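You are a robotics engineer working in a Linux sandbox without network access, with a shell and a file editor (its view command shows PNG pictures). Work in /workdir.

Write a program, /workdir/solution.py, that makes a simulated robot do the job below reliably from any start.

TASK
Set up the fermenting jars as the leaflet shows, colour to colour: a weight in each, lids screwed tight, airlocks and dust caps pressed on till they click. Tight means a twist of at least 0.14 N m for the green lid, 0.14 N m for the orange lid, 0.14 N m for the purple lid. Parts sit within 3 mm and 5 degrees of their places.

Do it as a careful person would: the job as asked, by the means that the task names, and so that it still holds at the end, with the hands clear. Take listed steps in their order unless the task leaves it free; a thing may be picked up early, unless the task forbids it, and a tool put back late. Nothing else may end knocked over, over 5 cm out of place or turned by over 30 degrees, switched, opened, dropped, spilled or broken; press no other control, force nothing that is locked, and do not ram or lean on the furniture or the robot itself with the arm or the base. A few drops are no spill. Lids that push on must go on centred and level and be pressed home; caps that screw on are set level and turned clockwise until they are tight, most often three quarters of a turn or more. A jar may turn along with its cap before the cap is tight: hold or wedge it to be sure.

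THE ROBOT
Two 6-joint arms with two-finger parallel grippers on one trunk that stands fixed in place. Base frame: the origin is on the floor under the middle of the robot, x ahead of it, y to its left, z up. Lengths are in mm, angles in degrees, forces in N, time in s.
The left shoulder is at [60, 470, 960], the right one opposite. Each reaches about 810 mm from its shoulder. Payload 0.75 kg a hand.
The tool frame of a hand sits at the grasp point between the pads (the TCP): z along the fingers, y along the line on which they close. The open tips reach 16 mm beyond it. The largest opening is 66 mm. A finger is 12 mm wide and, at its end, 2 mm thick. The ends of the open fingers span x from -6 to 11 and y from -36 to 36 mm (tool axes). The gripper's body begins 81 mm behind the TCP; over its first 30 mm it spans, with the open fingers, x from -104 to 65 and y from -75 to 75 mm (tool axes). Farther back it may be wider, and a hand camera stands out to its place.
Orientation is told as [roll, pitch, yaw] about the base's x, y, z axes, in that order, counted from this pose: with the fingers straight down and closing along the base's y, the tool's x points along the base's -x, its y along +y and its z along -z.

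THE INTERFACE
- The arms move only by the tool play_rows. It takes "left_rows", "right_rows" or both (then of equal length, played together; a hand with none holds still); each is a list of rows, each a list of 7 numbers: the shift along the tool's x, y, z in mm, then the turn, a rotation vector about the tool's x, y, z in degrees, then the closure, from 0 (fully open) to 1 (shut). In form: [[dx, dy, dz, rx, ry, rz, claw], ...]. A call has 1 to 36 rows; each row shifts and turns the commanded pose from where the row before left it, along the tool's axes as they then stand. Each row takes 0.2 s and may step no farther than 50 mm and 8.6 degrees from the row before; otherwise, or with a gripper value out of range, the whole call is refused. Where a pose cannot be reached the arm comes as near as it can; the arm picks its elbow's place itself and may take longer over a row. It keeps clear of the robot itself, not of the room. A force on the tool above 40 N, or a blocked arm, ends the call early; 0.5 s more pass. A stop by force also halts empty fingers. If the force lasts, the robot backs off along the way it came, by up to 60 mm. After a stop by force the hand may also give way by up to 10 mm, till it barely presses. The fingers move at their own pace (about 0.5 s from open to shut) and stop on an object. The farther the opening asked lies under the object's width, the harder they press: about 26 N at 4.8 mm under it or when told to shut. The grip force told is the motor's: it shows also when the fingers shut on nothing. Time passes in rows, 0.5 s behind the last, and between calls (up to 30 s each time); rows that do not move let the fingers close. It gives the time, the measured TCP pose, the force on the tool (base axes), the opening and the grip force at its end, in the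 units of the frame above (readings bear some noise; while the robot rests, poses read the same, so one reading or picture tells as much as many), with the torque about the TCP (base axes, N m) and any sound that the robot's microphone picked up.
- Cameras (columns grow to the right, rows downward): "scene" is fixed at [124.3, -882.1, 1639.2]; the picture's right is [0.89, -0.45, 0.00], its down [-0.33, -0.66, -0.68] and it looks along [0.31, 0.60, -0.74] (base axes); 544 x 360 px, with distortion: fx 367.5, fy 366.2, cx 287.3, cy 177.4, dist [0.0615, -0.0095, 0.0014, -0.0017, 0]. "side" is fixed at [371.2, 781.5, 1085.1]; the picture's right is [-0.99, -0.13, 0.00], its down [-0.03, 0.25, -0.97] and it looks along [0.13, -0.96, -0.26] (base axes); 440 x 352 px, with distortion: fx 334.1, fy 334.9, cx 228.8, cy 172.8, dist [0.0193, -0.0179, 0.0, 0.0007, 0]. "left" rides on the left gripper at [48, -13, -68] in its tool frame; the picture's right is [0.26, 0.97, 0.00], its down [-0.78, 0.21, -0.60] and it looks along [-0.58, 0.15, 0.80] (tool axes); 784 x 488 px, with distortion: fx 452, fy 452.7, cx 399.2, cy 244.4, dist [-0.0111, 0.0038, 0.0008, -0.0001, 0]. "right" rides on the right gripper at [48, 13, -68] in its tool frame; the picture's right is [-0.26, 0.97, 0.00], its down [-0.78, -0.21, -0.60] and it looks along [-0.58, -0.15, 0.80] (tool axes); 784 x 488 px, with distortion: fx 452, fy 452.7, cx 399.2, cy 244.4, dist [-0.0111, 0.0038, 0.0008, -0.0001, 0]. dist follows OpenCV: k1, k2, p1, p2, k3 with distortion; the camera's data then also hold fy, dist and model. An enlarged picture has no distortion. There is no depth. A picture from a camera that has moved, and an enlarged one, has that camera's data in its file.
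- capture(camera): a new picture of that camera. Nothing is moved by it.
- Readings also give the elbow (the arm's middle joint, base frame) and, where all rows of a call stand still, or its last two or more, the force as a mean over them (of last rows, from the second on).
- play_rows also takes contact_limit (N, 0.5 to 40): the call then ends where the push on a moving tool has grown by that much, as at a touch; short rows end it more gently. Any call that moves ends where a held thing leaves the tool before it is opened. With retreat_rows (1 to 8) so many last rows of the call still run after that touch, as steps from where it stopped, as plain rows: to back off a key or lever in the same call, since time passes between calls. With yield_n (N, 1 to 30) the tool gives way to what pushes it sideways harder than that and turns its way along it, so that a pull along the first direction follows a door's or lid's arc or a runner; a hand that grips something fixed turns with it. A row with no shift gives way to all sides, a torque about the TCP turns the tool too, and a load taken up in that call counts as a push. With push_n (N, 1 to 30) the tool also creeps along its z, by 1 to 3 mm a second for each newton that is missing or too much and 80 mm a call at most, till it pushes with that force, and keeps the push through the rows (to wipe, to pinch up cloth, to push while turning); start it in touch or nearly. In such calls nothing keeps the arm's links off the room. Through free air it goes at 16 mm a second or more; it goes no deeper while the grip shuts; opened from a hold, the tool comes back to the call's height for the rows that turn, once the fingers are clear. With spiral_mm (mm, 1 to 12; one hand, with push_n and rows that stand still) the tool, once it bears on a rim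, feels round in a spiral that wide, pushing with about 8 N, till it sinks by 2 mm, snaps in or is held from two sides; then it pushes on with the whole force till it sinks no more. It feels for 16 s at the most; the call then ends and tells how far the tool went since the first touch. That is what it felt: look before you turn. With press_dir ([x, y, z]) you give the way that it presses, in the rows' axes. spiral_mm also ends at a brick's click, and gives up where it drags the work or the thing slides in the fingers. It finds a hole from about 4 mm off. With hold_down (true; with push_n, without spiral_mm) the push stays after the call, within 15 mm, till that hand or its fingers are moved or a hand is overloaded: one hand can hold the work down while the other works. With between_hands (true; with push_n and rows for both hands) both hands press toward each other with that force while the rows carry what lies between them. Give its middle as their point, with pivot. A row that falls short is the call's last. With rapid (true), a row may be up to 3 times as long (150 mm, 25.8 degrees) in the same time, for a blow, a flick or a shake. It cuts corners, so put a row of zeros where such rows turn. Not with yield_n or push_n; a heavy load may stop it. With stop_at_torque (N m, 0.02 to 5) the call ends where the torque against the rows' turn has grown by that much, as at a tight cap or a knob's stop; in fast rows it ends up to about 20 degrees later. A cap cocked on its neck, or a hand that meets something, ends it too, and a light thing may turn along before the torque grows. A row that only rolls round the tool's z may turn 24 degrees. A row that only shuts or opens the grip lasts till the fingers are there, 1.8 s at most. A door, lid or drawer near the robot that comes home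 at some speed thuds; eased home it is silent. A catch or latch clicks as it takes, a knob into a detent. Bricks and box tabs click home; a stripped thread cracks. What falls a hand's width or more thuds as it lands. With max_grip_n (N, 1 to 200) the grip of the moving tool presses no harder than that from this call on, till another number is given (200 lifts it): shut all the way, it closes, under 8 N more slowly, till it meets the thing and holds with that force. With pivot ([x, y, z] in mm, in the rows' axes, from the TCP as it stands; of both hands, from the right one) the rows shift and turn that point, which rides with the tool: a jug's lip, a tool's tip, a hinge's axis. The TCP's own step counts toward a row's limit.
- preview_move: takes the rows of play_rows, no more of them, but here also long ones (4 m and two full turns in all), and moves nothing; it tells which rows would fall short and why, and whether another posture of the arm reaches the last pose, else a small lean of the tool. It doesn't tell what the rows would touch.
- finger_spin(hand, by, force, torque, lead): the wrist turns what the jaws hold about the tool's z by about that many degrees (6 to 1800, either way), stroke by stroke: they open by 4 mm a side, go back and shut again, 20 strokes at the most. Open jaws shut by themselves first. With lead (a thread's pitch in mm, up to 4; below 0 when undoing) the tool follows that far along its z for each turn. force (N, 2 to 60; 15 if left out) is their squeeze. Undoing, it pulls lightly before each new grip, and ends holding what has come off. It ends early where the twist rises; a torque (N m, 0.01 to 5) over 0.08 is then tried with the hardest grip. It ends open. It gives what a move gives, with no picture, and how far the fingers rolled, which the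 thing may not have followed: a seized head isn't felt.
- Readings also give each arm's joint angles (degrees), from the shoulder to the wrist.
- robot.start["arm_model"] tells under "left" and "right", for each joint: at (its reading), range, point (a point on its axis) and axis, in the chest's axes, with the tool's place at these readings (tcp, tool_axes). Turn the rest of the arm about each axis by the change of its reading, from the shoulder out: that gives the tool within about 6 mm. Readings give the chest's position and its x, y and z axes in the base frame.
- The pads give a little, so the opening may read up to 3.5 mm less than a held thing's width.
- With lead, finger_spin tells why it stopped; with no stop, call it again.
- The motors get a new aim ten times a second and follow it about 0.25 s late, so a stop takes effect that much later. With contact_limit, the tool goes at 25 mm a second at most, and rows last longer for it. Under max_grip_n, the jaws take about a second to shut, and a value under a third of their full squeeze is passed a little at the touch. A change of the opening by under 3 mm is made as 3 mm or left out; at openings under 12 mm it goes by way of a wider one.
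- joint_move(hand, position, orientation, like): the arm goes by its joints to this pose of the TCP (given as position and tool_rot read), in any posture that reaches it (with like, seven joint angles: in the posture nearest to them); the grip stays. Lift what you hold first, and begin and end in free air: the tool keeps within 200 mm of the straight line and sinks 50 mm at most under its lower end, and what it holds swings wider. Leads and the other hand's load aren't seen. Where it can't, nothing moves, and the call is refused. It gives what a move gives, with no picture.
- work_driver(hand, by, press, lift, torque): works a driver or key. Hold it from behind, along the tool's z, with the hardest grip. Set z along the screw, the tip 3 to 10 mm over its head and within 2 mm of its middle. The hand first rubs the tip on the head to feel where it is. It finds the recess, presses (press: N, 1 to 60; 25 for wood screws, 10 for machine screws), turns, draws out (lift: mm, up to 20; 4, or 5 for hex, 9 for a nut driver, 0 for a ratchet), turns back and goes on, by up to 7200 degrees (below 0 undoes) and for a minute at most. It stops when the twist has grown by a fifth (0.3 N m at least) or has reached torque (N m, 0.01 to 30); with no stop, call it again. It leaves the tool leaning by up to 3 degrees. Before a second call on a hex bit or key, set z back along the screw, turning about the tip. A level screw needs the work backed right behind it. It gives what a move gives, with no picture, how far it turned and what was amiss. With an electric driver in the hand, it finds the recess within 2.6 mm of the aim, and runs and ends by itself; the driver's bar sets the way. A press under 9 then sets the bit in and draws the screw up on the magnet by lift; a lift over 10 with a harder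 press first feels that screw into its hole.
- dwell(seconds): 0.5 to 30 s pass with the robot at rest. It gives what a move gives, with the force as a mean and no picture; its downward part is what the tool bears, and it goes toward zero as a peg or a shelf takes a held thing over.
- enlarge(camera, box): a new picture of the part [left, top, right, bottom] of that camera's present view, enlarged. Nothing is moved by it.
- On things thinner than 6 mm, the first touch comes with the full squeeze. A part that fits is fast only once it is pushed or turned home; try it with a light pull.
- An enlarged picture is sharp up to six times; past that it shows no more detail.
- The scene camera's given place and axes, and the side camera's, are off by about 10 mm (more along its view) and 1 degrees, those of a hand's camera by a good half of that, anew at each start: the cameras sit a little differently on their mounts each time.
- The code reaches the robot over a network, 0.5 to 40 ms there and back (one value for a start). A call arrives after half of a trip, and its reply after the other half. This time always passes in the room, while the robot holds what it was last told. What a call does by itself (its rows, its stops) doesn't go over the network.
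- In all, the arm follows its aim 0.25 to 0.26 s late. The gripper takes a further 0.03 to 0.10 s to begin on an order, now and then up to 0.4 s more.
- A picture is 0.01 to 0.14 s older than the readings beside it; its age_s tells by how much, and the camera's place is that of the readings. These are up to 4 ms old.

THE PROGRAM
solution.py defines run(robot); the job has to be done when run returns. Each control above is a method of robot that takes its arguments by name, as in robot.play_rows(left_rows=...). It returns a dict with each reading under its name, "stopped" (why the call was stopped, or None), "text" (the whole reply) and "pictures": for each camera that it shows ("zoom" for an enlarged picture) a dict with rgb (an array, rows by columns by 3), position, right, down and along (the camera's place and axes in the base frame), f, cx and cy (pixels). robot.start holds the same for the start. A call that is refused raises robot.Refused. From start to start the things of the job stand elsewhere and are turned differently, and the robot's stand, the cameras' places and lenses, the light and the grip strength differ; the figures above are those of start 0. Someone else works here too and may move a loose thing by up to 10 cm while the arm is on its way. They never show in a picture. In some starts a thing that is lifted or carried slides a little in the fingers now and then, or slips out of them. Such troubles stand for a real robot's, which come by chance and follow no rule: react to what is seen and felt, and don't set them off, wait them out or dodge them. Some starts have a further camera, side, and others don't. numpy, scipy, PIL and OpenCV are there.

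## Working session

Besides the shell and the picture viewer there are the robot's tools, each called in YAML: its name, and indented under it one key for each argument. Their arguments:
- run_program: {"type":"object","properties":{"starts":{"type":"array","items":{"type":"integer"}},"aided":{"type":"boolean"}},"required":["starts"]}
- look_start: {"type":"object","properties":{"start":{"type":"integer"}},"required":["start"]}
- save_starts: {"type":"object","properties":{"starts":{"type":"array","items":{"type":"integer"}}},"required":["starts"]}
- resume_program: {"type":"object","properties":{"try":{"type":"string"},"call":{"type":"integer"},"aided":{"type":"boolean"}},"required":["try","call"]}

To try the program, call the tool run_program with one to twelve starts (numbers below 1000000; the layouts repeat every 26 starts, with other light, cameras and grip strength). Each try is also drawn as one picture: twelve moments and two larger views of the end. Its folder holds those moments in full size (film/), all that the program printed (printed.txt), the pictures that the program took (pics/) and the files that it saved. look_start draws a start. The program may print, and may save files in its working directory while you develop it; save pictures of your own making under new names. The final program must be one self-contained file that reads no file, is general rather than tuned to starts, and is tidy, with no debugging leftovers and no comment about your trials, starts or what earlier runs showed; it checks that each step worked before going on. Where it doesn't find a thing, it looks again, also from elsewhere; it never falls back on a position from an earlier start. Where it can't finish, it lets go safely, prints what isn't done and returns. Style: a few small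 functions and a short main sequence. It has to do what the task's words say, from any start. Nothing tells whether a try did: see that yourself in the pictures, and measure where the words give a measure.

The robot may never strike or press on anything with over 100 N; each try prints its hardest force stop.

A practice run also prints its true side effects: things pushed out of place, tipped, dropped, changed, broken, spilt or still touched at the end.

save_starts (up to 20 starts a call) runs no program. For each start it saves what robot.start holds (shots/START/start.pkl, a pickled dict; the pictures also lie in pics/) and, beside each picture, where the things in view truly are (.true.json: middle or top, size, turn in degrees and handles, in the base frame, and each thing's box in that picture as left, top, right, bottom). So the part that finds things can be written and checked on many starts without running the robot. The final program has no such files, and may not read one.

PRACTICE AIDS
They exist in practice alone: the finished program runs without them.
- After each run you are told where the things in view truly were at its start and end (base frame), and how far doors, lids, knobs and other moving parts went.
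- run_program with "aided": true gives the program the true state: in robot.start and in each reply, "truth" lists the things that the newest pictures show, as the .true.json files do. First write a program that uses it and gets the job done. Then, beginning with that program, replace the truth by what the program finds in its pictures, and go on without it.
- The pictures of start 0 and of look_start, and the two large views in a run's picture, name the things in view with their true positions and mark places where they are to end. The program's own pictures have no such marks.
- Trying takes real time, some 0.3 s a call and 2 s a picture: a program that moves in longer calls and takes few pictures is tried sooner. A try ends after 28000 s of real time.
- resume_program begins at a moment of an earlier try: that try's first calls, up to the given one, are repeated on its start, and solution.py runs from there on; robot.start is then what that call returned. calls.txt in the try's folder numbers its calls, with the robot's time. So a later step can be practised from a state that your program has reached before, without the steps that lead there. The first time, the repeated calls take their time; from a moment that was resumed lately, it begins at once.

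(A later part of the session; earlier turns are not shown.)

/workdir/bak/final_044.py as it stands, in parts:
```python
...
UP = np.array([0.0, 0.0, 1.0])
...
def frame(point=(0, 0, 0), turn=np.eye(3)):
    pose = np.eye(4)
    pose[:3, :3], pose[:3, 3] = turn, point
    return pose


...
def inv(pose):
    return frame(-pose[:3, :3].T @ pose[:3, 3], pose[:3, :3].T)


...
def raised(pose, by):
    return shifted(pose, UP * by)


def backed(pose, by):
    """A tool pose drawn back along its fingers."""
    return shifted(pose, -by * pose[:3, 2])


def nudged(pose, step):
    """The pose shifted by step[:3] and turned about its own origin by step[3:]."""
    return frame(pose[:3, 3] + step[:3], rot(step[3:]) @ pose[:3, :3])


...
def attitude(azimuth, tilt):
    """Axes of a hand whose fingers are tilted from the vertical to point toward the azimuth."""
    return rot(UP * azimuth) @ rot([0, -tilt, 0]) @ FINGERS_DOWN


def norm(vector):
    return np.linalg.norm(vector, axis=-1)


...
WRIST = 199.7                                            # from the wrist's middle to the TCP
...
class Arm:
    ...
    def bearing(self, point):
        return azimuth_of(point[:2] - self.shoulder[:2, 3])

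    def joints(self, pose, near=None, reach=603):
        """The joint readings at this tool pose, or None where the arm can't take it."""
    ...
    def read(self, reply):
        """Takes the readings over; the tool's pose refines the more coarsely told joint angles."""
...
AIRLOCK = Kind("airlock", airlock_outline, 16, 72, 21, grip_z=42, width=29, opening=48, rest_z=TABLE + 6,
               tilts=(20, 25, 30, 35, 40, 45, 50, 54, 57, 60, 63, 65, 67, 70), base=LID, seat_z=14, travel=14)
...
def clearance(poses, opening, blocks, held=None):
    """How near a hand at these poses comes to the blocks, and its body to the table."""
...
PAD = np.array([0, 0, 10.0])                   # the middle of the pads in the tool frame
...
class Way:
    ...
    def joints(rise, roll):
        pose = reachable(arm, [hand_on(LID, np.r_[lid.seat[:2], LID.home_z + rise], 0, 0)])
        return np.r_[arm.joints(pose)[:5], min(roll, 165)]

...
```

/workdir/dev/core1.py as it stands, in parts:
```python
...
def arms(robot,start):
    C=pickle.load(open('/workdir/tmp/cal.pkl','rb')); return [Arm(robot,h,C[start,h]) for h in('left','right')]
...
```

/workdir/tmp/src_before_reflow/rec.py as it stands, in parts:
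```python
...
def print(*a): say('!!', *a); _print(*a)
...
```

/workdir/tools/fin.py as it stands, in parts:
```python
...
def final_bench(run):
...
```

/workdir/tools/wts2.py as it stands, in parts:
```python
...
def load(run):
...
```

run_program:
  starts: [220,221,222,223,224,225,226,227,228,229,242,244]

```text
start 220: the program ran to its end; ended at 1242 s after 688 calls; force stops 0; side effects: none; picture: runs/044_start220/film.png
truly, at the start (base frame, mm): jar holder middle [587.0, -74.0, 755.0], turned -89.0 degrees; cabbage jar middle [548.0, 317.0, 795.0], turned -97.0 degrees; pickle weight middle [474.0, 34.0, 753.0], turned -112.0 degrees; carrot jar middle [684.0, 148.0, 795.0], turned -73.0 degrees; pickle weight middle [467.0, -37.0, 753.0], turned -90.0 degrees; beetroot jar middle [563.0, 155.0, 795.0], turned -99.0 degrees; pickle weight middle [496.0, -106.0, 753.0], turned -105.0 degrees; green lid middle [484.0, -400.0, 754.0], turned -87.0 degrees; green airlock middle [739.0, -333.0, 782.0], turned -98.0 degrees; green dust cap middle [382.0, 179.0, 749.0], turned -117.0 degrees; orange lid middle [630.0, -310.0, 754.0], turned -71.0 degrees; orange airlock middle [730.0, -397.0, 782.0], turned -98.0 degrees; orange dust cap middle [489.0, 163.0, 749.0], turned -86.0 degrees; purple lid middle [523.0, -281.0, 754.0], turned -62.0 degrees; purple airlock middle [748.0, -268.0, 782.0], turned -98.0 degrees; purple dust cap middle [458.0, 222.0, 749.0], turned -76.0 degrees
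truly, at the end (base frame, mm): jar holder middle [586.0, -71.0, 755.0], turned -90.0 degrees; cabbage jar middle [584.0, 25.0, 801.0], turned 133.0 degrees; pickle weight middle [585.0, -164.0, 841.0], turned 178.0 degrees; carrot jar middle [586.0, -70.0, 801.0], turned -126.0 degrees; pickle weight middle [586.0, -70.0, 841.0], turned 154.0 degrees; beetroot jar middle [586.0, -165.0, 801.0], turned -143.0 degrees; pickle weight middle [585.0, 26.0, 841.0], turned -119.0 degrees; green lid middle [584.0, 25.0, 857.0], turned 109.0 degrees; green airlock middle [584.0, 25.0, 893.0], turned -41.0 degrees; green dust cap middle [584.0, 25.0, 925.0], turned -87.0 degrees; orange lid middle [586.0, -70.0, 857.0], turned 130.0 degrees; orange airlock middle [586.0, -70.0, 893.0], turned -58.0 degrees; orange dust cap middle [586.0, -70.0, 925.0], turned -109.0 degrees; purple lid middle [586.0, -165.0, 857.0], turned 99.0 degrees; purple airlock middle [586.0, -165.0, 893.0], turned -90.0 degrees; purple dust cap middle [586.0, -165.0, 925.0], turned -67.0 degrees

start 221: the program ran to its end; ended at 1285 s after 723 calls; force stops 0; side effects: none; picture: runs/044_start221/film.png
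truly, at the start (base frame, mm): jar holder middle [625.0, -124.0, 755.0], turned -99.0 degrees; cabbage jar middle [674.0, 231.0, 795.0], turned -97.0 degrees; pickle weight middle [472.0, -70.0, 753.0], turned -90.0 degrees; carrot jar middle [566.0, 188.0, 795.0], turned -116.0 degrees; pickle weight middle [497.0, -164.0, 753.0], turned -104.0 degrees; beetroot jar middle [585.0, 99.0, 795.0], turned -94.0 degrees; pickle weight middle [419.0, -240.0, 753.0], turned -96.0 degrees; green lid middle [506.0, -497.0, 754.0], turned -66.0 degrees; green airlock middle [684.0, -410.0, 782.0], turned -67.0 degrees; green dust cap middle [357.0, 114.0, 749.0], turned -75.0 degrees; orange lid middle [561.0, -397.0, 754.0], turned -97.0 degrees; orange airlock middle [709.0, -470.0, 782.0], turned -67.0 degrees; orange dust cap middle [394.0, 11.0, 749.0], turned -109.0 degrees; purple lid middle [339.0, -253.0, 754.0], turned -72.0 degrees; purple airlock middle [659.0, -350.0, 782.0], turned -67.0 degrees; purple dust cap middle [445.0, 102.0, 749.0], turned -80.0 degrees
truly, at the end (base frame, mm): jar holder middle [625.0, -115.0, 755.0], turned -99.0 degrees; cabbage jar middle [637.0, -20.0, 801.0], turned -162.0 degrees; pickle weight middle [624.0, -114.0, 841.0], turned -179.0 degrees; carrot jar middle [624.0, -114.0, 801.0], turned -155.0 degrees; pickle weight middle [608.0, -208.0, 841.0], turned -122.0 degrees; beetroot jar middle [609.0, -209.0, 801.0], turned 149.0 degrees; pickle weight middle [636.0, -21.0, 841.0], turned -41.0 degrees; green lid middle [637.0, -20.0, 857.0], turned 164.0 degrees; green airlock middle [637.0, -20.0, 893.0], turned 28.0 degrees; green dust cap middle [637.0, -20.0, 925.0], turned -69.0 degrees; orange lid middle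 [624.0, -114.0, 857.0], turned 112.0 degrees; orange airlock middle [624.0, -114.0, 893.0], turned -24.0 degrees; orange dust cap middle [624.0, -114.0, 925.0], turned -65.0 degrees; purple lid middle [609.0, -209.0, 857.0], turned 97.0 degrees; purple airlock middle [609.0, -209.0, 893.0], turned -33.0 degrees; purple dust cap middle [609.0, -209.0, 925.0], turned -70.0 degrees
fit_one: the left arm was stopped: stopped in row 9 (left hand): the held thing left the tool; the commanded pose is now the measured one

start 222: the program ran to its end; ended at 1227 s after 686 calls; force stops 0; side effects: none; picture: runs/044_start222/film.png
truly, at the start (base frame, mm): jar holder middle [608.0, -51.0, 755.0], turned -80.0 degrees; cabbage jar middle [601.0, 330.0, 795.0], turned -115.0 degrees; pickle weight middle [436.0, 37.0, 753.0], turned -125.0 degrees; carrot jar middle [668.0, 202.0, 795.0], turned -84.0 degrees; pickle weight middle [468.0, -50.0, 753.0], turned -103.0 degrees; beetroot jar middle [551.0, 217.0, 795.0], turned -77.0 degrees; pickle weight middle [471.0, -137.0, 753.0], turned -94.0 degrees; green lid middle [460.0, -351.0, 754.0], turned -92.0 degrees; green airlock middle [671.0, -376.0, 782.0], turned -86.0 degrees; green dust cap middle [459.0, 327.0, 749.0], turned -117.0 degrees; orange lid middle [575.0, -282.0, 754.0], turned -72.0 degrees; orange airlock middle [676.0, -441.0, 782.0], turned -86.0 degrees; orange dust cap middle [382.0, 113.0, 749.0], turned -119.0 degrees; purple lid middle [399.0, -191.0, 754.0], turned -93.0 degrees; purple airlock middle [666.0, -312.0, 782.0], turned -86.0 degrees; purple dust cap middle [346.0, 194.0, 749.0], turned -80.0 degrees
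truly, at the end (base frame, mm): jar holder middle [608.0, -51.0, 755.0], turned -80.0 degrees; cabbage jar middle [591.0, 43.0, 801.0], turned 161.0 degrees; pickle weight middle [607.0, -50.0, 841.0], turned -118.0 degrees; carrot jar middle [607.0, -51.0, 801.0], turned -119.0 degrees; pickle weight middle [622.0, -144.0, 841.0], turned -28.0 degrees; beetroot jar middle [623.0, -144.0, 801.0], turned -147.0 degrees; pickle weight middle [591.0, 43.0, 841.0], turned -97.0 degrees; green lid middle [591.0, 43.0, 857.0], turned 127.0 degrees; green airlock middle [591.0, 43.0, 893.0], turned -26.0 degrees; green dust cap middle [591.0, 43.0, 925.0], turned -173.0 degrees; orange lid middle [607.0, -51.0, 857.0], turned 142.0 degrees; orange airlock middle [607.0, -51.0, 893.0], turned -26.0 degrees; orange dust cap middle [607.0, -51.0, 925.0], turned -113.0 degrees; purple lid middle [623.0, -144.0, 857.0], turned 108.0 degrees; purple airlock middle [623.0, -144.0, 893.0], turned -47.0 degrees; purple dust cap middle [623.0, -144.0, 925.0], turned -41.0 degrees

start 223: the program ran to its end; ended at 1308 s after 718 calls; force stops 0; side effects: none; picture: runs/044_start223/film.png
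truly, at the start (base frame, mm): jar holder middle [601.0, -128.0, 755.0], turned -84.0 degrees; cabbage jar middle [560.0, 167.0, 795.0], turned -108.0 degrees; pickle weight middle [420.0, -70.0, 753.0], turned -62.0 degrees; carrot jar middle [663.0, 120.0, 795.0], turned -122.0 degrees; pickle weight middle [488.0, -148.0, 753.0], turned -109.0 degrees; beetroot jar middle [570.0, 80.0, 795.0], turned -90.0 degrees; pickle weight middle [494.0, -277.0, 753.0], turned -99.0 degrees; green lid middle [342.0, -398.0, 754.0], turned -95.0 degrees; green airlock middle [789.0, -325.0, 782.0], turned -88.0 degrees; green dust cap middle [357.0, 74.0, 749.0], turned -91.0 degrees; orange lid middle [626.0, -413.0, 754.0], turned -117.0 degrees; orange airlock middle [791.0, -390.0, 782.0], turned -88.0 degrees; orange dust cap middle [423.0, 9.0, 749.0], turned -113.0 degrees; purple lid middle [532.0, -404.0, 754.0], turned -107.0 degrees; purple airlock middle [787.0, -260.0, 782.0], turned -88.0 degrees; purple dust cap middle [424.0, 148.0, 749.0], turned -61.0 degrees
truly, at the end (base frame, mm): jar holder middle [601.0, -122.0, 755.0], turned -84.0 degrees; cabbage jar middle [590.0, -27.0, 801.0], turned -142.0 degrees; pickle weight middle [609.0, -217.0, 841.0], turned -167.0 degrees; carrot jar middle [600.0, -121.0, 801.0], turned -117.0 degrees; pickle weight middle [599.0, -121.0, 841.0], turned -88.0 degrees; beetroot jar middle [609.0, -217.0, 801.0], turned -177.0 degrees; pickle weight middle [591.0, -27.0, 841.0], turned -75.0 degrees; green lid middle [590.0, -27.0, 857.0], turned 104.0 degrees; green airlock middle [590.0, -27.0, 893.0], turned -6.0 degrees; green dust cap middle [590.0, -27.0, 925.0], turned -66.0 degrees; orange lid middle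 [600.0, -121.0, 857.0], turned 96.0 degrees; orange airlock middle [600.0, -121.0, 893.0], turned -67.0 degrees; orange dust cap middle [600.0, -121.0, 925.0], turned -54.0 degrees; purple lid middle [609.0, -217.0, 857.0], turned 114.0 degrees; purple airlock middle [609.0, -217.0, 893.0], turned -95.0 degrees; purple dust cap middle [609.0, -217.0, 925.0], turned -38.0 degrees

start 224: the program ran to its end; ended at 1298 s after 710 calls; force stops 0; side effects: none; picture: runs/044_start224/film.png
truly, at the start (base frame, mm): jar holder middle [626.0, -140.0, 755.0], turned -69.0 degrees; cabbage jar middle [568.0, 194.0, 795.0], turned -93.0 degrees; pickle weight middle [439.0, -69.0, 753.0], turned -78.0 degrees; carrot jar middle [656.0, 133.0, 795.0], turned -98.0 degrees; pickle weight middle [444.0, -156.0, 753.0], turned -117.0 degrees; beetroot jar middle [560.0, 98.0, 795.0], turned -99.0 degrees; pickle weight middle [482.0, -247.0, 753.0], turned -95.0 degrees; green lid middle [387.0, -379.0, 754.0], turned -105.0 degrees; green airlock middle [698.0, -457.0, 782.0], turned -85.0 degrees; green dust cap middle [472.0, 196.0, 749.0], turned -121.0 degrees; orange lid middle [582.0, -415.0, 754.0], turned -91.0 degrees; orange airlock middle [704.0, -521.0, 782.0], turned -85.0 degrees; orange dust cap middle [456.0, 29.0, 749.0], turned -118.0 degrees; purple lid middle [356.0, -289.0, 754.0], turned -94.0 degrees; purple airlock middle [692.0, -392.0, 782.0], turned -85.0 degrees; purple dust cap middle [340.0, 38.0, 749.0], turned -67.0 degrees
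truly, at the end (base frame, mm): jar holder middle [627.0, -136.0, 755.0], turned -69.0 degrees; cabbage jar middle [591.0, -47.0, 801.0], turned -115.0 degrees; pickle weight middle [626.0, -137.0, 841.0], turned -170.0 degrees; carrot jar middle [626.0, -137.0, 801.0], turned -78.0 degrees; pickle weight middle [660.0, -225.0, 841.0], turned 129.0 degrees; beetroot jar middle [660.0, -226.0, 801.0], turned -145.0 degrees; pickle weight middle [591.0, -47.0, 841.0], turned -49.0 degrees; green lid middle [591.0, -47.0, 857.0], turned 139.0 degrees; green airlock middle [591.0, -47.0, 893.0], turned -4.0 degrees; green dust cap middle [591.0, -47.0, 925.0], turned -121.0 degrees; orange lid middle [626.0, -137.0, 857.0], turned 140.0 degrees; orange airlock middle [626.0, -137.0, 893.0], turned -6.0 degrees; orange dust cap middle [626.0, -137.0, 925.0], turned -47.0 degrees; purple lid middle [660.0, -226.0, 857.0], turned 101.0 degrees; purple airlock middle [660.0, -226.0, 893.0], turned -27.0 degrees; purple dust cap middle [660.0, -226.0, 925.0], turned -15.0 degrees

start 225: the program ran to its end; ended at 1311 s after 747 calls; force stops 0; side effects: none; picture: runs/044_start225/film.png
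truly, at the start (base frame, mm): jar holder middle [633.0, -148.0, 755.0], turned -88.0 degrees; cabbage jar middle [543.0, 181.0, 795.0], turned -64.0 degrees; pickle weight middle [474.0, -54.0, 753.0], turned -90.0 degrees; carrot jar middle [663.0, 190.0, 795.0], turned -58.0 degrees; pickle weight middle [540.0, -235.0, 753.0], turned -102.0 degrees; beetroot jar middle [612.0, 63.0, 795.0], turned -89.0 degrees; pickle weight middle [443.0, -187.0, 753.0], turned -91.0 degrees; green lid middle [360.0, -398.0, 754.0], turned -112.0 degrees; green airlock middle [763.0, -424.0, 782.0], turned -109.0 degrees; green dust cap middle [349.0, 97.0, 749.0], turned -103.0 degrees; orange lid middle [585.0, -378.0, 754.0], turned -83.0 degrees; orange airlock middle [742.0, -486.0, 782.0], turned -109.0 degrees; orange dust cap middle [483.0, 49.0, 749.0], turned -90.0 degrees; purple lid middle [442.0, -295.0, 754.0], turned -68.0 degrees; purple airlock middle [784.0, -363.0, 782.0], turned -109.0 degrees; purple dust cap middle [417.0, 85.0, 749.0], turned -111.0 degrees
truly, at the end (base frame, mm): jar holder middle [634.0, -140.0, 755.0], turned -89.0 degrees; cabbage jar middle [630.0, -45.0, 801.0], turned -98.0 degrees; pickle weight middle [632.0, -139.0, 841.0], turned -107.0 degrees; carrot jar middle [633.0, -140.0, 801.0], turned -58.0 degrees; pickle weight middle [629.0, -45.0, 841.0], turned -79.0 degrees; beetroot jar middle [635.0, -235.0, 801.0], turned -165.0 degrees; pickle weight middle [635.0, -234.0, 841.0], turned 158.0 degrees; green lid middle [630.0, -45.0, 857.0], turned 87.0 degrees; green airlock middle [630.0, -45.0, 893.0], turned -43.0 degrees; green dust cap middle [630.0, -45.0, 925.0], turned -74.0 degrees; orange lid middle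 [633.0, -140.0, 857.0], turned 134.0 degrees; orange airlock middle [633.0, -140.0, 893.0], turned -59.0 degrees; orange dust cap middle [633.0, -140.0, 925.0], turned -64.0 degrees; purple lid middle [635.0, -235.0, 857.0], turned 124.0 degrees; purple airlock middle [635.0, -235.0, 893.0], turned -52.0 degrees; purple dust cap middle [635.0, -235.0, 925.0], turned -77.0 degrees

start 226: the program ran to its end; ended at 1331 s after 733 calls; force stops 0; side effects: none; picture: runs/044_start226/film.png
truly, at the start (base frame, mm): jar holder middle [622.0, -60.0, 755.0], turned -110.0 degrees; cabbage jar middle [555.0, 329.0, 795.0], turned -74.0 degrees; pickle weight middle [465.0, 37.0, 753.0], turned -67.0 degrees; carrot jar middle [687.0, 194.0, 795.0], turned -91.0 degrees; pickle weight middle [446.0, -56.0, 753.0], turned -109.0 degrees; beetroot jar middle [533.0, 172.0, 795.0], turned -84.0 degrees; pickle weight middle [419.0, -138.0, 753.0], turned -84.0 degrees; green lid middle [547.0, -361.0, 754.0], turned -110.0 degrees; green airlock middle [700.0, -353.0, 782.0], turned -102.0 degrees; green dust cap middle [348.0, 194.0, 749.0], turned -86.0 degrees; orange lid middle [589.0, -270.0, 754.0], turned -90.0 degrees; orange airlock middle [686.0, -417.0, 782.0], turned -102.0 degrees; orange dust cap middle [461.0, 124.0, 749.0], turned -89.0 degrees; purple lid middle [369.0, -214.0, 754.0], turned -100.0 degrees; purple airlock middle [714.0, -289.0, 782.0], turned -102.0 degrees; purple dust cap middle [459.0, 265.0, 749.0], turned -100.0 degrees
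truly, at the end (base frame, mm): jar holder middle [622.0, -62.0, 755.0], turned -109.0 degrees; cabbage jar middle [652.0, 28.0, 801.0], turned 167.0 degrees; pickle weight middle [589.0, -152.0, 841.0], turned 92.0 degrees; carrot jar middle [621.0, -61.0, 801.0], turned -168.0 degrees; pickle weight middle [652.0, 28.0, 841.0], turned 131.0 degrees; beetroot jar middle [588.0, -152.0, 801.0], turned -137.0 degrees; pickle weight middle [620.0, -61.0, 841.0], turned 125.0 degrees; green lid middle [652.0, 28.0, 857.0], turned 85.0 degrees; green airlock middle [652.0, 28.0, 893.0], turned -64.0 degrees; green dust cap middle [652.0, 28.0, 925.0], turned -75.0 degrees; orange lid middle [621.0, -61.0, 857.0], turned 81.0 degrees; orange airlock middle [621.0, -61.0, 893.0], turned -77.0 degrees; orange dust cap middle [621.0, -61.0, 925.0], turned -126.0 degrees; purple lid middle [588.0, -152.0, 857.0], turned 33.0 degrees; purple airlock middle [588.0, -152.0, 893.0], turned -90.0 degrees; purple dust cap middle [588.0, -152.0, 925.0], turned -175.0 degrees

start 227: the program ran to its end; ended at 1324 s after 734 calls; force stops 0; side effects: none; picture: runs/044_start227/film.png
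truly, at the start (base frame, mm): jar holder middle [575.0, -134.0, 755.0], turned -94.0 degrees; cabbage jar middle [550.0, 223.0, 795.0], turned -72.0 degrees; pickle weight middle [406.0, -132.0, 753.0], turned -106.0 degrees; carrot jar middle [678.0, 162.0, 795.0], turned -57.0 degrees; pickle weight middle [472.0, -157.0, 753.0], turned -78.0 degrees; beetroot jar middle [543.0, 115.0, 795.0], turned -104.0 degrees; pickle weight middle [477.0, -256.0, 753.0], turned -83.0 degrees; green lid middle [400.0, -443.0, 754.0], turned -52.0 degrees; green airlock middle [769.0, -374.0, 782.0], turned -121.0 degrees; green dust cap middle [464.0, 237.0, 749.0], turned -99.0 degrees; orange lid middle [644.0, -383.0, 754.0], turned -68.0 degrees; orange airlock middle [736.0, -430.0, 782.0], turned -121.0 degrees; orange dust cap middle [452.0, -25.0, 749.0], turned -118.0 degrees; purple lid middle [471.0, -344.0, 754.0], turned -72.0 degrees; purple airlock middle [802.0, -318.0, 782.0], turned -121.0 degrees; purple dust cap middle [453.0, 119.0, 749.0], turned -99.0 degrees
truly, at the end (base frame, mm): jar holder middle [576.0, -133.0, 755.0], turned -95.0 degrees; cabbage jar middle [583.0, -38.0, 801.0], turned 72.0 degrees; pickle weight middle [583.0, -37.0, 841.0], turned -105.0 degrees; carrot jar middle [575.0, -133.0, 801.0], turned -95.0 degrees; pickle weight middle [567.0, -228.0, 841.0], turned -108.0 degrees; beetroot jar middle [567.0, -228.0, 801.0], turned -166.0 degrees; pickle weight middle [574.0, -133.0, 841.0], turned -82.0 degrees; green lid middle [583.0, -38.0, 857.0], turned 168.0 degrees; green airlock middle [583.0, -38.0, 893.0], turned -68.0 degrees; green dust cap middle [583.0, -38.0, 925.0], turned -129.0 degrees; orange lid middle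 [575.0, -133.0, 857.0], turned 133.0 degrees; orange airlock middle [575.0, -133.0, 893.0], turned -77.0 degrees; orange dust cap middle [575.0, -133.0, 925.0], turned -83.0 degrees; purple lid middle [567.0, -228.0, 857.0], turned 117.0 degrees; purple airlock middle [567.0, -228.0, 893.0], turned -106.0 degrees; purple dust cap middle [567.0, -228.0, 925.0], turned -96.0 degrees
fit_one: the left arm was stopped: stopped in row 8 (left hand): the held thing left the tool; the commanded pose is now the measured one

start 228: the program ran to its end; ended at 1250 s after 688 calls; force stops 0; side effects: none; picture: runs/044_start228/film.png
truly, at the start (base frame, mm): jar holder middle [583.0, -46.0, 755.0], turned -101.0 degrees; cabbage jar middle [539.0, 293.0, 795.0], turned -84.0 degrees; pickle weight middle [422.0, 47.0, 753.0], turned -103.0 degrees; carrot jar middle [683.0, 217.0, 795.0], turned -82.0 degrees; pickle weight middle [443.0, -70.0, 753.0], turned -92.0 degrees; beetroot jar middle [557.0, 200.0, 795.0], turned -103.0 degrees; pickle weight middle [466.0, -175.0, 753.0], turned -106.0 degrees; green lid middle [575.0, -385.0, 754.0], turned -77.0 degrees; green airlock middle [743.0, -333.0, 782.0], turned -61.0 degrees; green dust cap middle [394.0, 285.0, 749.0], turned -111.0 degrees; orange lid middle [568.0, -256.0, 754.0], turned -86.0 degrees; orange airlock middle [774.0, -390.0, 782.0], turned -61.0 degrees; orange dust cap middle [416.0, 118.0, 749.0], turned -79.0 degrees; purple lid middle [380.0, -194.0, 754.0], turned -79.0 degrees; purple airlock middle [711.0, -276.0, 782.0], turned -61.0 degrees; purple dust cap middle [481.0, 162.0, 749.0], turned -87.0 degrees
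truly, at the end (base frame, mm): jar holder middle [583.0, -40.0, 755.0], turned -101.0 degrees; cabbage jar middle [599.0, 52.0, 801.0], turned 161.0 degrees; pickle weight middle [565.0, -134.0, 841.0], turned -129.0 degrees; carrot jar middle [582.0, -41.0, 801.0], turned -149.0 degrees; pickle weight middle [600.0, 52.0, 841.0], turned 152.0 degrees; beetroot jar middle [564.0, -135.0, 801.0], turned 140.0 degrees; pickle weight middle [582.0, -41.0, 841.0], turned 143.0 degrees; green lid middle [599.0, 52.0, 857.0], turned 119.0 degrees; green airlock middle [599.0, 52.0, 893.0], turned -34.0 degrees; green dust cap middle [599.0, 52.0, 925.0], turned -97.0 degrees; orange lid middle [582.0, -41.0, 857.0], turned 96.0 degrees; orange airlock middle [582.0, -41.0, 893.0], turned -46.0 degrees; orange dust cap middle [582.0, -41.0, 925.0], turned -95.0 degrees; purple lid middle [564.0, -135.0, 857.0], turned 56.0 degrees; purple airlock middle [564.0, -135.0, 893.0], turned -42.0 degrees; purple dust cap middle [564.0, -135.0, 925.0], turned -84.0 degrees

start 229: the program ran to its end; ended at 1253 s after 694 calls; force stops 0; side effects: none; picture: runs/044_start229/film.png
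truly, at the start (base frame, mm): jar holder middle [600.0, -125.0, 755.0], turned -99.0 degrees; cabbage jar middle [565.0, 182.0, 795.0], turned -67.0 degrees; pickle weight middle [468.0, -42.0, 753.0], turned -75.0 degrees; carrot jar middle [677.0, 172.0, 795.0], turned -82.0 degrees; pickle weight middle [460.0, -116.0, 753.0], turned -71.0 degrees; beetroot jar middle [602.0, 77.0, 795.0], turned -88.0 degrees; pickle weight middle [462.0, -229.0, 753.0], turned -83.0 degrees; green lid middle [574.0, -513.0, 754.0], turned -72.0 degrees; green airlock middle [741.0, -346.0, 782.0], turned -88.0 degrees; green dust cap middle [463.0, 244.0, 749.0], turned -99.0 degrees; orange lid middle [575.0, -385.0, 754.0], turned -75.0 degrees; orange airlock middle [743.0, -411.0, 782.0], turned -88.0 degrees; orange dust cap middle [380.0, -56.0, 749.0], turned -65.0 degrees; purple lid middle [413.0, -364.0, 754.0], turned -56.0 degrees; purple airlock middle [739.0, -281.0, 782.0], turned -88.0 degrees; purple dust cap middle [383.0, 60.0, 749.0], turned -63.0 degrees
truly, at the end (base frame, mm): jar holder middle [602.0, -113.0, 755.0], turned -99.0 degrees; cabbage jar middle [615.0, -20.0, 801.0], turned -127.0 degrees; pickle weight middle [585.0, -208.0, 841.0], turned -115.0 degrees; carrot jar middle [601.0, -112.0, 801.0], turned -120.0 degrees; pickle weight middle [600.0, -112.0, 841.0], turned 156.0 degrees; beetroot jar middle [585.0, -207.0, 801.0], turned -174.0 degrees; pickle weight middle [616.0, -20.0, 841.0], turned -71.0 degrees; green lid middle [615.0, -20.0, 857.0], turned 136.0 degrees; green airlock middle [615.0, -20.0, 893.0], turned -49.0 degrees; green dust cap middle [615.0, -20.0, 925.0], turned -134.0 degrees; orange lid middle [601.0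, -112.0, 857.0], turned 111.0 degrees; orange airlock middle [601.0, -112.0, 893.0], turned -51.0 degrees; orange dust cap middle [601.0, -112.0, 925.0], turned -27.0 degrees; purple lid middle [585.0, -207.0, 857.0], turned 137.0 degrees; purple airlock middle [585.0, -207.0, 893.0], turned -89.0 degrees; purple dust cap middle [585.0, -207.0, 925.0], turned -44.0 degrees

start 242: the program ran to its end; ended at 1407 s after 797 calls; force stops 0; side effects: none; picture: runs/044_start242/film.png
truly, at the start (base frame, mm): jar holder middle [566.0, -145.0, 755.0], turned -89.0 degrees; cabbage jar middle [691.0, 223.0, 795.0], turned -91.0 degrees; pickle weight middle [465.0, -33.0, 753.0], turned -95.0 degrees; carrot jar middle [603.0, 180.0, 795.0], turned -58.0 degrees; pickle weight middle [461.0, -110.0, 753.0], turned -88.0 degrees; beetroot jar middle [605.0, 83.0, 795.0], turned -91.0 degrees; pickle weight middle [470.0, -197.0, 753.0], turned -74.0 degrees; green lid middle [405.0, -455.0, 754.0], turned -67.0 degrees; green airlock middle [757.0, -300.0, 782.0], turned -108.0 degrees; green dust cap middle [429.0, 202.0, 749.0], turned -65.0 degrees; orange lid middle [614.0, -346.0, 754.0], turned -90.0 degrees; orange airlock middle [737.0, -362.0, 782.0], turned -108.0 degrees; orange dust cap middle [348.0, -66.0, 749.0], turned -123.0 degrees; purple lid middle [357.0, -254.0, 754.0], turned -104.0 degrees; purple airlock middle [776.0, -238.0, 782.0], turned -108.0 degrees; purple dust cap middle [512.0, 147.0, 749.0], turned -80.0 degrees
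truly, at the end (base frame, mm): jar holder middle [568.0, -140.0, 755.0], turned -90.0 degrees; cabbage jar middle [567.0, -44.0, 801.0], turned -162.0 degrees; pickle weight middle [567.0, -234.0, 841.0], turned -112.0 degrees; carrot jar middle [567.0, -140.0, 801.0], turned -107.0 degrees; pickle weight middle [567.0, -141.0, 841.0], turned 162.0 degrees; beetroot jar middle [567.0, -234.0, 801.0], turned -136.0 degrees; pickle weight middle [566.0, -45.0, 841.0], turned -64.0 degrees; green lid middle [567.0, -44.0, 857.0], turned 137.0 degrees; green airlock middle [567.0, -44.0, 893.0], turned -13.0 degrees; green dust cap middle [567.0, -44.0, 925.0], turned -54.0 degrees; orange lid middle [567.0, -140.0, 857.0], turned 118.0 degrees; orange airlock middle [567.0, -140.0, 893.0], turned -65.0 degrees; orange dust cap middle [567.0, -140.0, 925.0], turned -93.0 degrees; purple lid middle [567.0, -234.0, 857.0], turned 73.0 degrees; purple airlock middle [567.0, -234.0, 893.0], turned -87.0 degrees; purple dust cap middle [567.0, -234.0, 925.0], turned -39.0 degrees
fit_one: the left arm was stopped: stopped in row 9 (left hand): the held thing left the tool; the commanded pose is now the measured one

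start 244: the program ran to its end; ended at 1055 s after 581 calls; force stops 0; side effects: none; picture: runs/044_start244/film.png
truly, at the start (base frame, mm): jar holder middle [627.0, -67.0, 755.0], turned -92.0 degrees; cabbage jar middle [626.0, 318.0, 795.0], turned -86.0 degrees; pickle weight middle [465.0, 52.0, 753.0], turned -72.0 degrees; carrot jar middle [659.0, 177.0, 795.0], turned -117.0 degrees; pickle weight middle [468.0, -58.0, 753.0], turned -69.0 degrees; beetroot jar middle [567.0, 180.0, 795.0], turned -85.0 degrees; pickle weight middle [416.0, -132.0, 753.0], turned -99.0 degrees; green lid middle [444.0, -338.0, 754.0], turned -73.0 degrees; green airlock middle [771.0, -332.0, 782.0], turned -110.0 degrees; green dust cap middle [340.0, 197.0, 749.0], turned -74.0 degrees; orange lid middle [594.0, -292.0, 754.0], turned -71.0 degrees; orange airlock middle [749.0, -394.0, 782.0], turned -110.0 degrees; orange dust cap middle [478.0, 126.0, 749.0], turned -75.0 degrees; purple lid middle [494.0, -242.0, 754.0], turned -108.0 degrees; purple airlock middle [793.0, -271.0, 782.0], turned -110.0 degrees; purple dust cap middle [497.0, 260.0, 749.0], turned -97.0 degrees
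truly, at the end (base frame, mm): jar holder middle [364.0, -78.0, 755.0], turned -90.0 degrees; cabbage jar middle [365.0, 16.0, 801.0], turned 166.0 degrees; pickle weight middle [362.0, -171.0, 841.0], turned -151.0 degrees; carrot jar middle [364.0, -78.0, 801.0], turned 179.0 degrees; pickle weight middle [365.0, 16.0, 841.0], turned -3.0 degrees; beetroot jar middle [362.0, -172.0, 801.0], turned -101.0 degrees; pickle weight middle [365.0, -77.0, 841.0], turned 120.0 degrees; green lid middle [365.0, 16.0, 857.0], turned 104.0 degrees; green airlock middle [365.0, 16.0, 893.0], turned -53.0 degrees; green dust cap middle [340.0, 197.0, 749.0], turned -74.0 degrees; orange lid middle [364.0, -78.0, 857.0], turned 103.0 degrees; orange airlock middle [364.0, -78.0, 893.0], turned -61.0 degrees; orange dust cap middle [478.0, 126.0, 749.0], turned -75.0 degrees; purple lid middle [362.0, -172.0, 857.0], turned 84.0 degrees; purple airlock middle [794.0, -271.0, 782.0], turned -110.0 degrees; purple dust cap middle [497.0, 260.0, 749.0], turned -97.0 degrees
fit_one: there is no way to take the purple airlock
fit_one: there is no way to take the purple airlock
fit_one: there is no way to take the purple airlock
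fit_one: there is no way to take the purple airlock
fit_one: there is no way to take the purple airlock
fit_one: there is no way to take the purple airlock
Not done: purple airlock, purple dust cap, orange dust cap, green dust cap, holder back in its place
```

```bash
cd /workdir
tail -n 32 runs/044_start244/calls.txt | tr '\n' ';'; cat > tmp/r244.py <<'EOF'
exec(open('/workdir/tools/fin.py').read())
np.set_printoptions(precision=1,suppress=True,linewidth=160)
for run in ('044_start244','043_start218'):
    b,pic,calls=final_bench(run)
    arm=b.arms[1]; print(run,'errors',arm.errors)
    for p in b.parts:
        if p.kind is AIRLOCK: print(p,p.at)
    p=[p for p in b.parts if p.kind is AIRLOCK and p.colour=='purple'][0]
    for tilt in (54,57,60,63,65,67,70,73,76):
        row=[]
        for higher,nearer in ((0,0),(10,0),(10,3),(16,0),(16,3),(22,0),(22,3)):
            axes=attitude(arm.bearing(p.at),tilt); pose=frame(p.at+UP*(42+higher)-axes@(PAD+UP*nearer),axes)
            w=lambda pose:norm((inv(nudged(arm.shoulder,arm.errors[6:12]))@backed(pose,WRIST))[:3,3])
            q=arm.joints(pose,reach=606)
            row.append(f"{w(pose):5.1f}/{w(raised(pose,45)):5.1f} q1 {q[1] if q is not None else np.nan:4.1f} c {clearance([pose],48,[]):4.1f}")
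        print(tilt,' | '.join(row))
EOF
timeout 500 python3 tmp/r244.py
```

```text
550 1001.8 s play_rows;551 1002.6 s joint_move;552 1004.5 s play_rows;553 1005.3 s joint_move;554 1005.3 s capture;555 1011.0 s play_rows;556 1011.7 s joint_move;557 1013.1 s play_rows;558 1013.8 s joint_move;559 1013.9 s capture;560 1017.2 s play_rows;561 1017.9 s joint_move;562 1017.9 s capture;563 1023.9 s play_rows;564 1024.7 s joint_move;565 1026.4 s play_rows;566 1027.2 s joint_move;567 1027.2 s capture;568 1032.9 s play_rows;569 1033.6 s joint_move;570 1035.4 s play_rows;571 1036.1 s joint_move;572 1036.1 s capture;573 1041.8 s play_rows;574 1042.5 s joint_move;575 1044.2 s play_rows;576 1045.0 s joint_move;577 1045.0 s capture;578 1050.9 s play_rows;579 1051.6 s joint_move;580 1054.0 s play_rows;581 1054.7 s joint_move;044_start244 errors [ 0.4  0.5  0.4 -0.7 -2.  -1.9 -0.3  0.2 -0.7  0.3 -0.6  0.  -0.4 -0.4 -0.5  0.   0.5 -0. ]
green airlock [ 776.3 -329.2  746.2]
orange airlock [ 754.1 -390.4  746. ]
purple airlock [ 798.6 -268.2  746. ]
54 598.2/596.3 q1  nan c 34.1 | 597.5/596.3 q1  nan c 44.1 | 594.9/593.9 q1  nan c 45.9 | 597.1/596.4 q1  nan c 50.1 | 594.6/594.0 q1  nan c 51.9 | 596.8/596.6 q1  nan c 56.1 | 594.3/594.2 q1  nan c 57.9
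57 592.8/590.2 q1  nan c 29.1 | 591.9/590.0 q1  nan c 39.1 | 589.3/587.5 q1 70.0 c 40.7 | 591.5/590.1 q1  nan c 45.1 | 588.8/587.6 q1 69.2 c 46.7 | 591.1/590.1 q1 69.7 c 51.1 | 588.5/587.6 q1 68.5 c 52.7
60 588.1/584.7 q1  nan c 24.1 | 587.0/584.4 q1  nan c 34.1 | 584.3/581.8 q1 69.1 c 35.6 | 586.5/584.3 q1 69.4 c 40.1 | 583.8/581.7 q1 68.3 c 41.6 | 586.0/584.3 q1 68.7 c 46.1 | 583.3/581.7 q1 67.6 c 47.6
63 584.0/579.9 q1  nan c 19.2 | 582.8/579.4 q1  nan c 29.2 | 580.0/576.7 q1  nan c 30.6 | 582.2/579.3 q1  nan c 35.2 | 579.4/576.6 q1  nan c 36.6 | 581.6/579.1 q1  nan c 41.2 | 578.8/576.4 q1  nan c 42.6
65 581.8/577.1 q1  nan c 16.0 | 580.4/576.5 q1  nan c 26.0 | 577.6/573.7 q1  nan c 27.2 | 579.7/576.3 q1  nan c 32.0 | 576.9/573.5 q1  nan c 33.2 | 579.0/576.1 q1  nan c 38.0 | 576.2/573.3 q1  nan c 39.2
67 579.8/574.6 q1  nan c 12.8 | 578.3/573.9 q1  nan c 22.8 | 575.5/571.1 q1  nan c 23.9 | 577.6/573.6 q1  nan c 28.8 | 574.7/570.8 q1  nan c 29.9 | 576.8/573.3 q1  nan c 34.8 | 573.9/570.5 q1  nan c 35.9
70 577.5/571.5 q1  nan c  8.0 | 575.9/570.6 q1  nan c 18.0 | 572.9/567.7 q1  nan c 19.1 | 575.0/570.2 q1  nan c 24.0 | 572.0/567.3 q1  nan c 25.1 | 574.1/569.8 q1  nan c 30.0 | 571.2/566.9 q1  nan c 31.1
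73 576.0/569.1 q1  nan c  3.4 | 574.1/568.0 q1  nan c 13.4 | 571.2/565.1 q1  nan c 14.3 | 573.1/567.5 q1  nan c 19.4 | 570.2/564.6 q1  nan c 20.3 | 572.2/567.0 q1  nan c 25.4 | 569.2/564.1 q1  nan c 26.3
76 575.2/567.5 q1  nan c -1.0 | 573.2/566.2 q1  nan c  9.0 | 570.2/563.3 q1  nan c  9.7 | 572.1/565.6 q1  nan c 15.0 | 569.1/562.6 q1  nan c 15.7 | 571.0/565.0 q1  nan c 21.0 | 568.0/562.0 q1  nan c 21.7
043_start218 errors [ 0.4 -0.1  0.5 -0.9 -1.9 -1.9 -0.3  1.2  0.7 -0.1 -0.   0.   0.3 -0.5 -0.1 -0.2  0.3 -0. ]
green airlock [ 773.8 -329.9  746. ]
orange airlock [ 752.  -391.2  746. ]
purple airlock [ 795.8 -268.8  745.9]
54 595.2/593.2 q1  nan c 34.0 | 594.5/593.2 q1  nan c 44.0 | 591.9/590.8 q1  nan c 45.8 | 594.1/593.2 q1  nan c 50.0 | 591.6/590.9 q1 69.6 c 51.8 | 593.8/593.4 q1  nan c 56.0 | 591.3/591.0 q1 68.9 c 57.8
57 589.8/587.1 q1  nan c 29.0 | 588.9/586.9 q1  nan c 39.0 | 586.3/584.4 q1 69.0 c 40.6 | 588.5/586.9 q1 69.4 c 45.0 | 585.8/584.4 q1 68.3 c 46.6 | 588.1/587.0 q1 68.7 c 51.0 | 585.4/584.5 q1 67.5 c 52.6
60 585.1/581.6 q1  nan c 24.0 | 584.1/581.3 q1 69.3 c 34.0 | 581.3/578.7 q1 68.3 c 35.5 | 583.5/581.2 q1 68.5 c 40.0 | 580.8/578.6 q1 67.5 c 41.5 | 583.0/581.2 q1 67.8 c 46.0 | 580.3/578.6 q1 66.7 c 47.5
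63 581.1/576.9 q1  nan c 19.1 | 579.9/576.4 q1  nan c 29.1 | 577.1/573.7 q1  nan c 30.4 | 579.2/576.2 q1  nan c 35.1 | 576.4/573.5 q1  nan c 36.4 | 578.6/576.0 q1  nan c 41.1 | 575.8/573.3 q1  nan c 42.4
65 578.9/574.1 q1  nan c 15.8 | 577.5/573.5 q1  nan c 25.8 | 574.7/570.7 q1  nan c 27.1 | 576.8/573.2 q1  nan c 31.8 | 573.9/570.4 q1  nan c 33.1 | 576.1/573.0 q1  nan c 37.8 | 573.3/570.2 q1  nan c 39.1
67 577.0/571.6 q1  nan c 12.7 | 575.5/570.9 q1  nan c 22.7 | 572.6/568.1 q1  nan c 23.8 | 574.7/570.5 q1  nan c 28.7 | 571.8/567.7 q1  nan c 29.8 | 573.9/570.3 q1  nan c 34.7 | 571.0/567.4 q1  nan c 35.8
70 574.7/568.5 q1  nan c  7.9 | 573.0/567.6 q1  nan c 17.9 | 570.1/564.7 q1  nan c 19.0 | 572.1/567.2 q1  nan c 23.9 | 569.2/564.3 q1  nan c 25.0 | 571.2/566.8 q1  nan c 29.9 | 568.3/563.9 q1  nan c 31.0
73 573.2/566.2 q1  nan c  3.3 | 571.3/565.1 q1  nan c 13.3 | 568.4/562.1 q1  nan c 14.2 | 570.3/564.5 q1  nan c 19.3 | 567.3/561.6 q1  nan c 20.2 | 569.3/564.0 q1  nan c 25.3 | 566.4/561.1 q1  nan c 26.2
76 572.5/564.6 q1  nan c -1.2 | 570.4/563.3 q1  nan c  8.8 | 567.4/560.3 q1  nan c  9.6 | 569.3/562.6 q1  nan c 14.8 | 566.3/559.7 q1  nan c 15.6 | 568.2/562.0 q1  nan c 20.8 | 565.2/559.1 q1  nan c 21.6
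```

```bash
cd /workdir && python3 -c "
import pickle
s=pickle.load(open('shots/0/start.pkl','rb'))
m=s['arm_model']['right']
for j in (m['joints'] if isinstance(m,dict) and 'joints' in m else m): print(j)
"
```

```text
at
range
point
axis
slides
tcp
tool_axes
```

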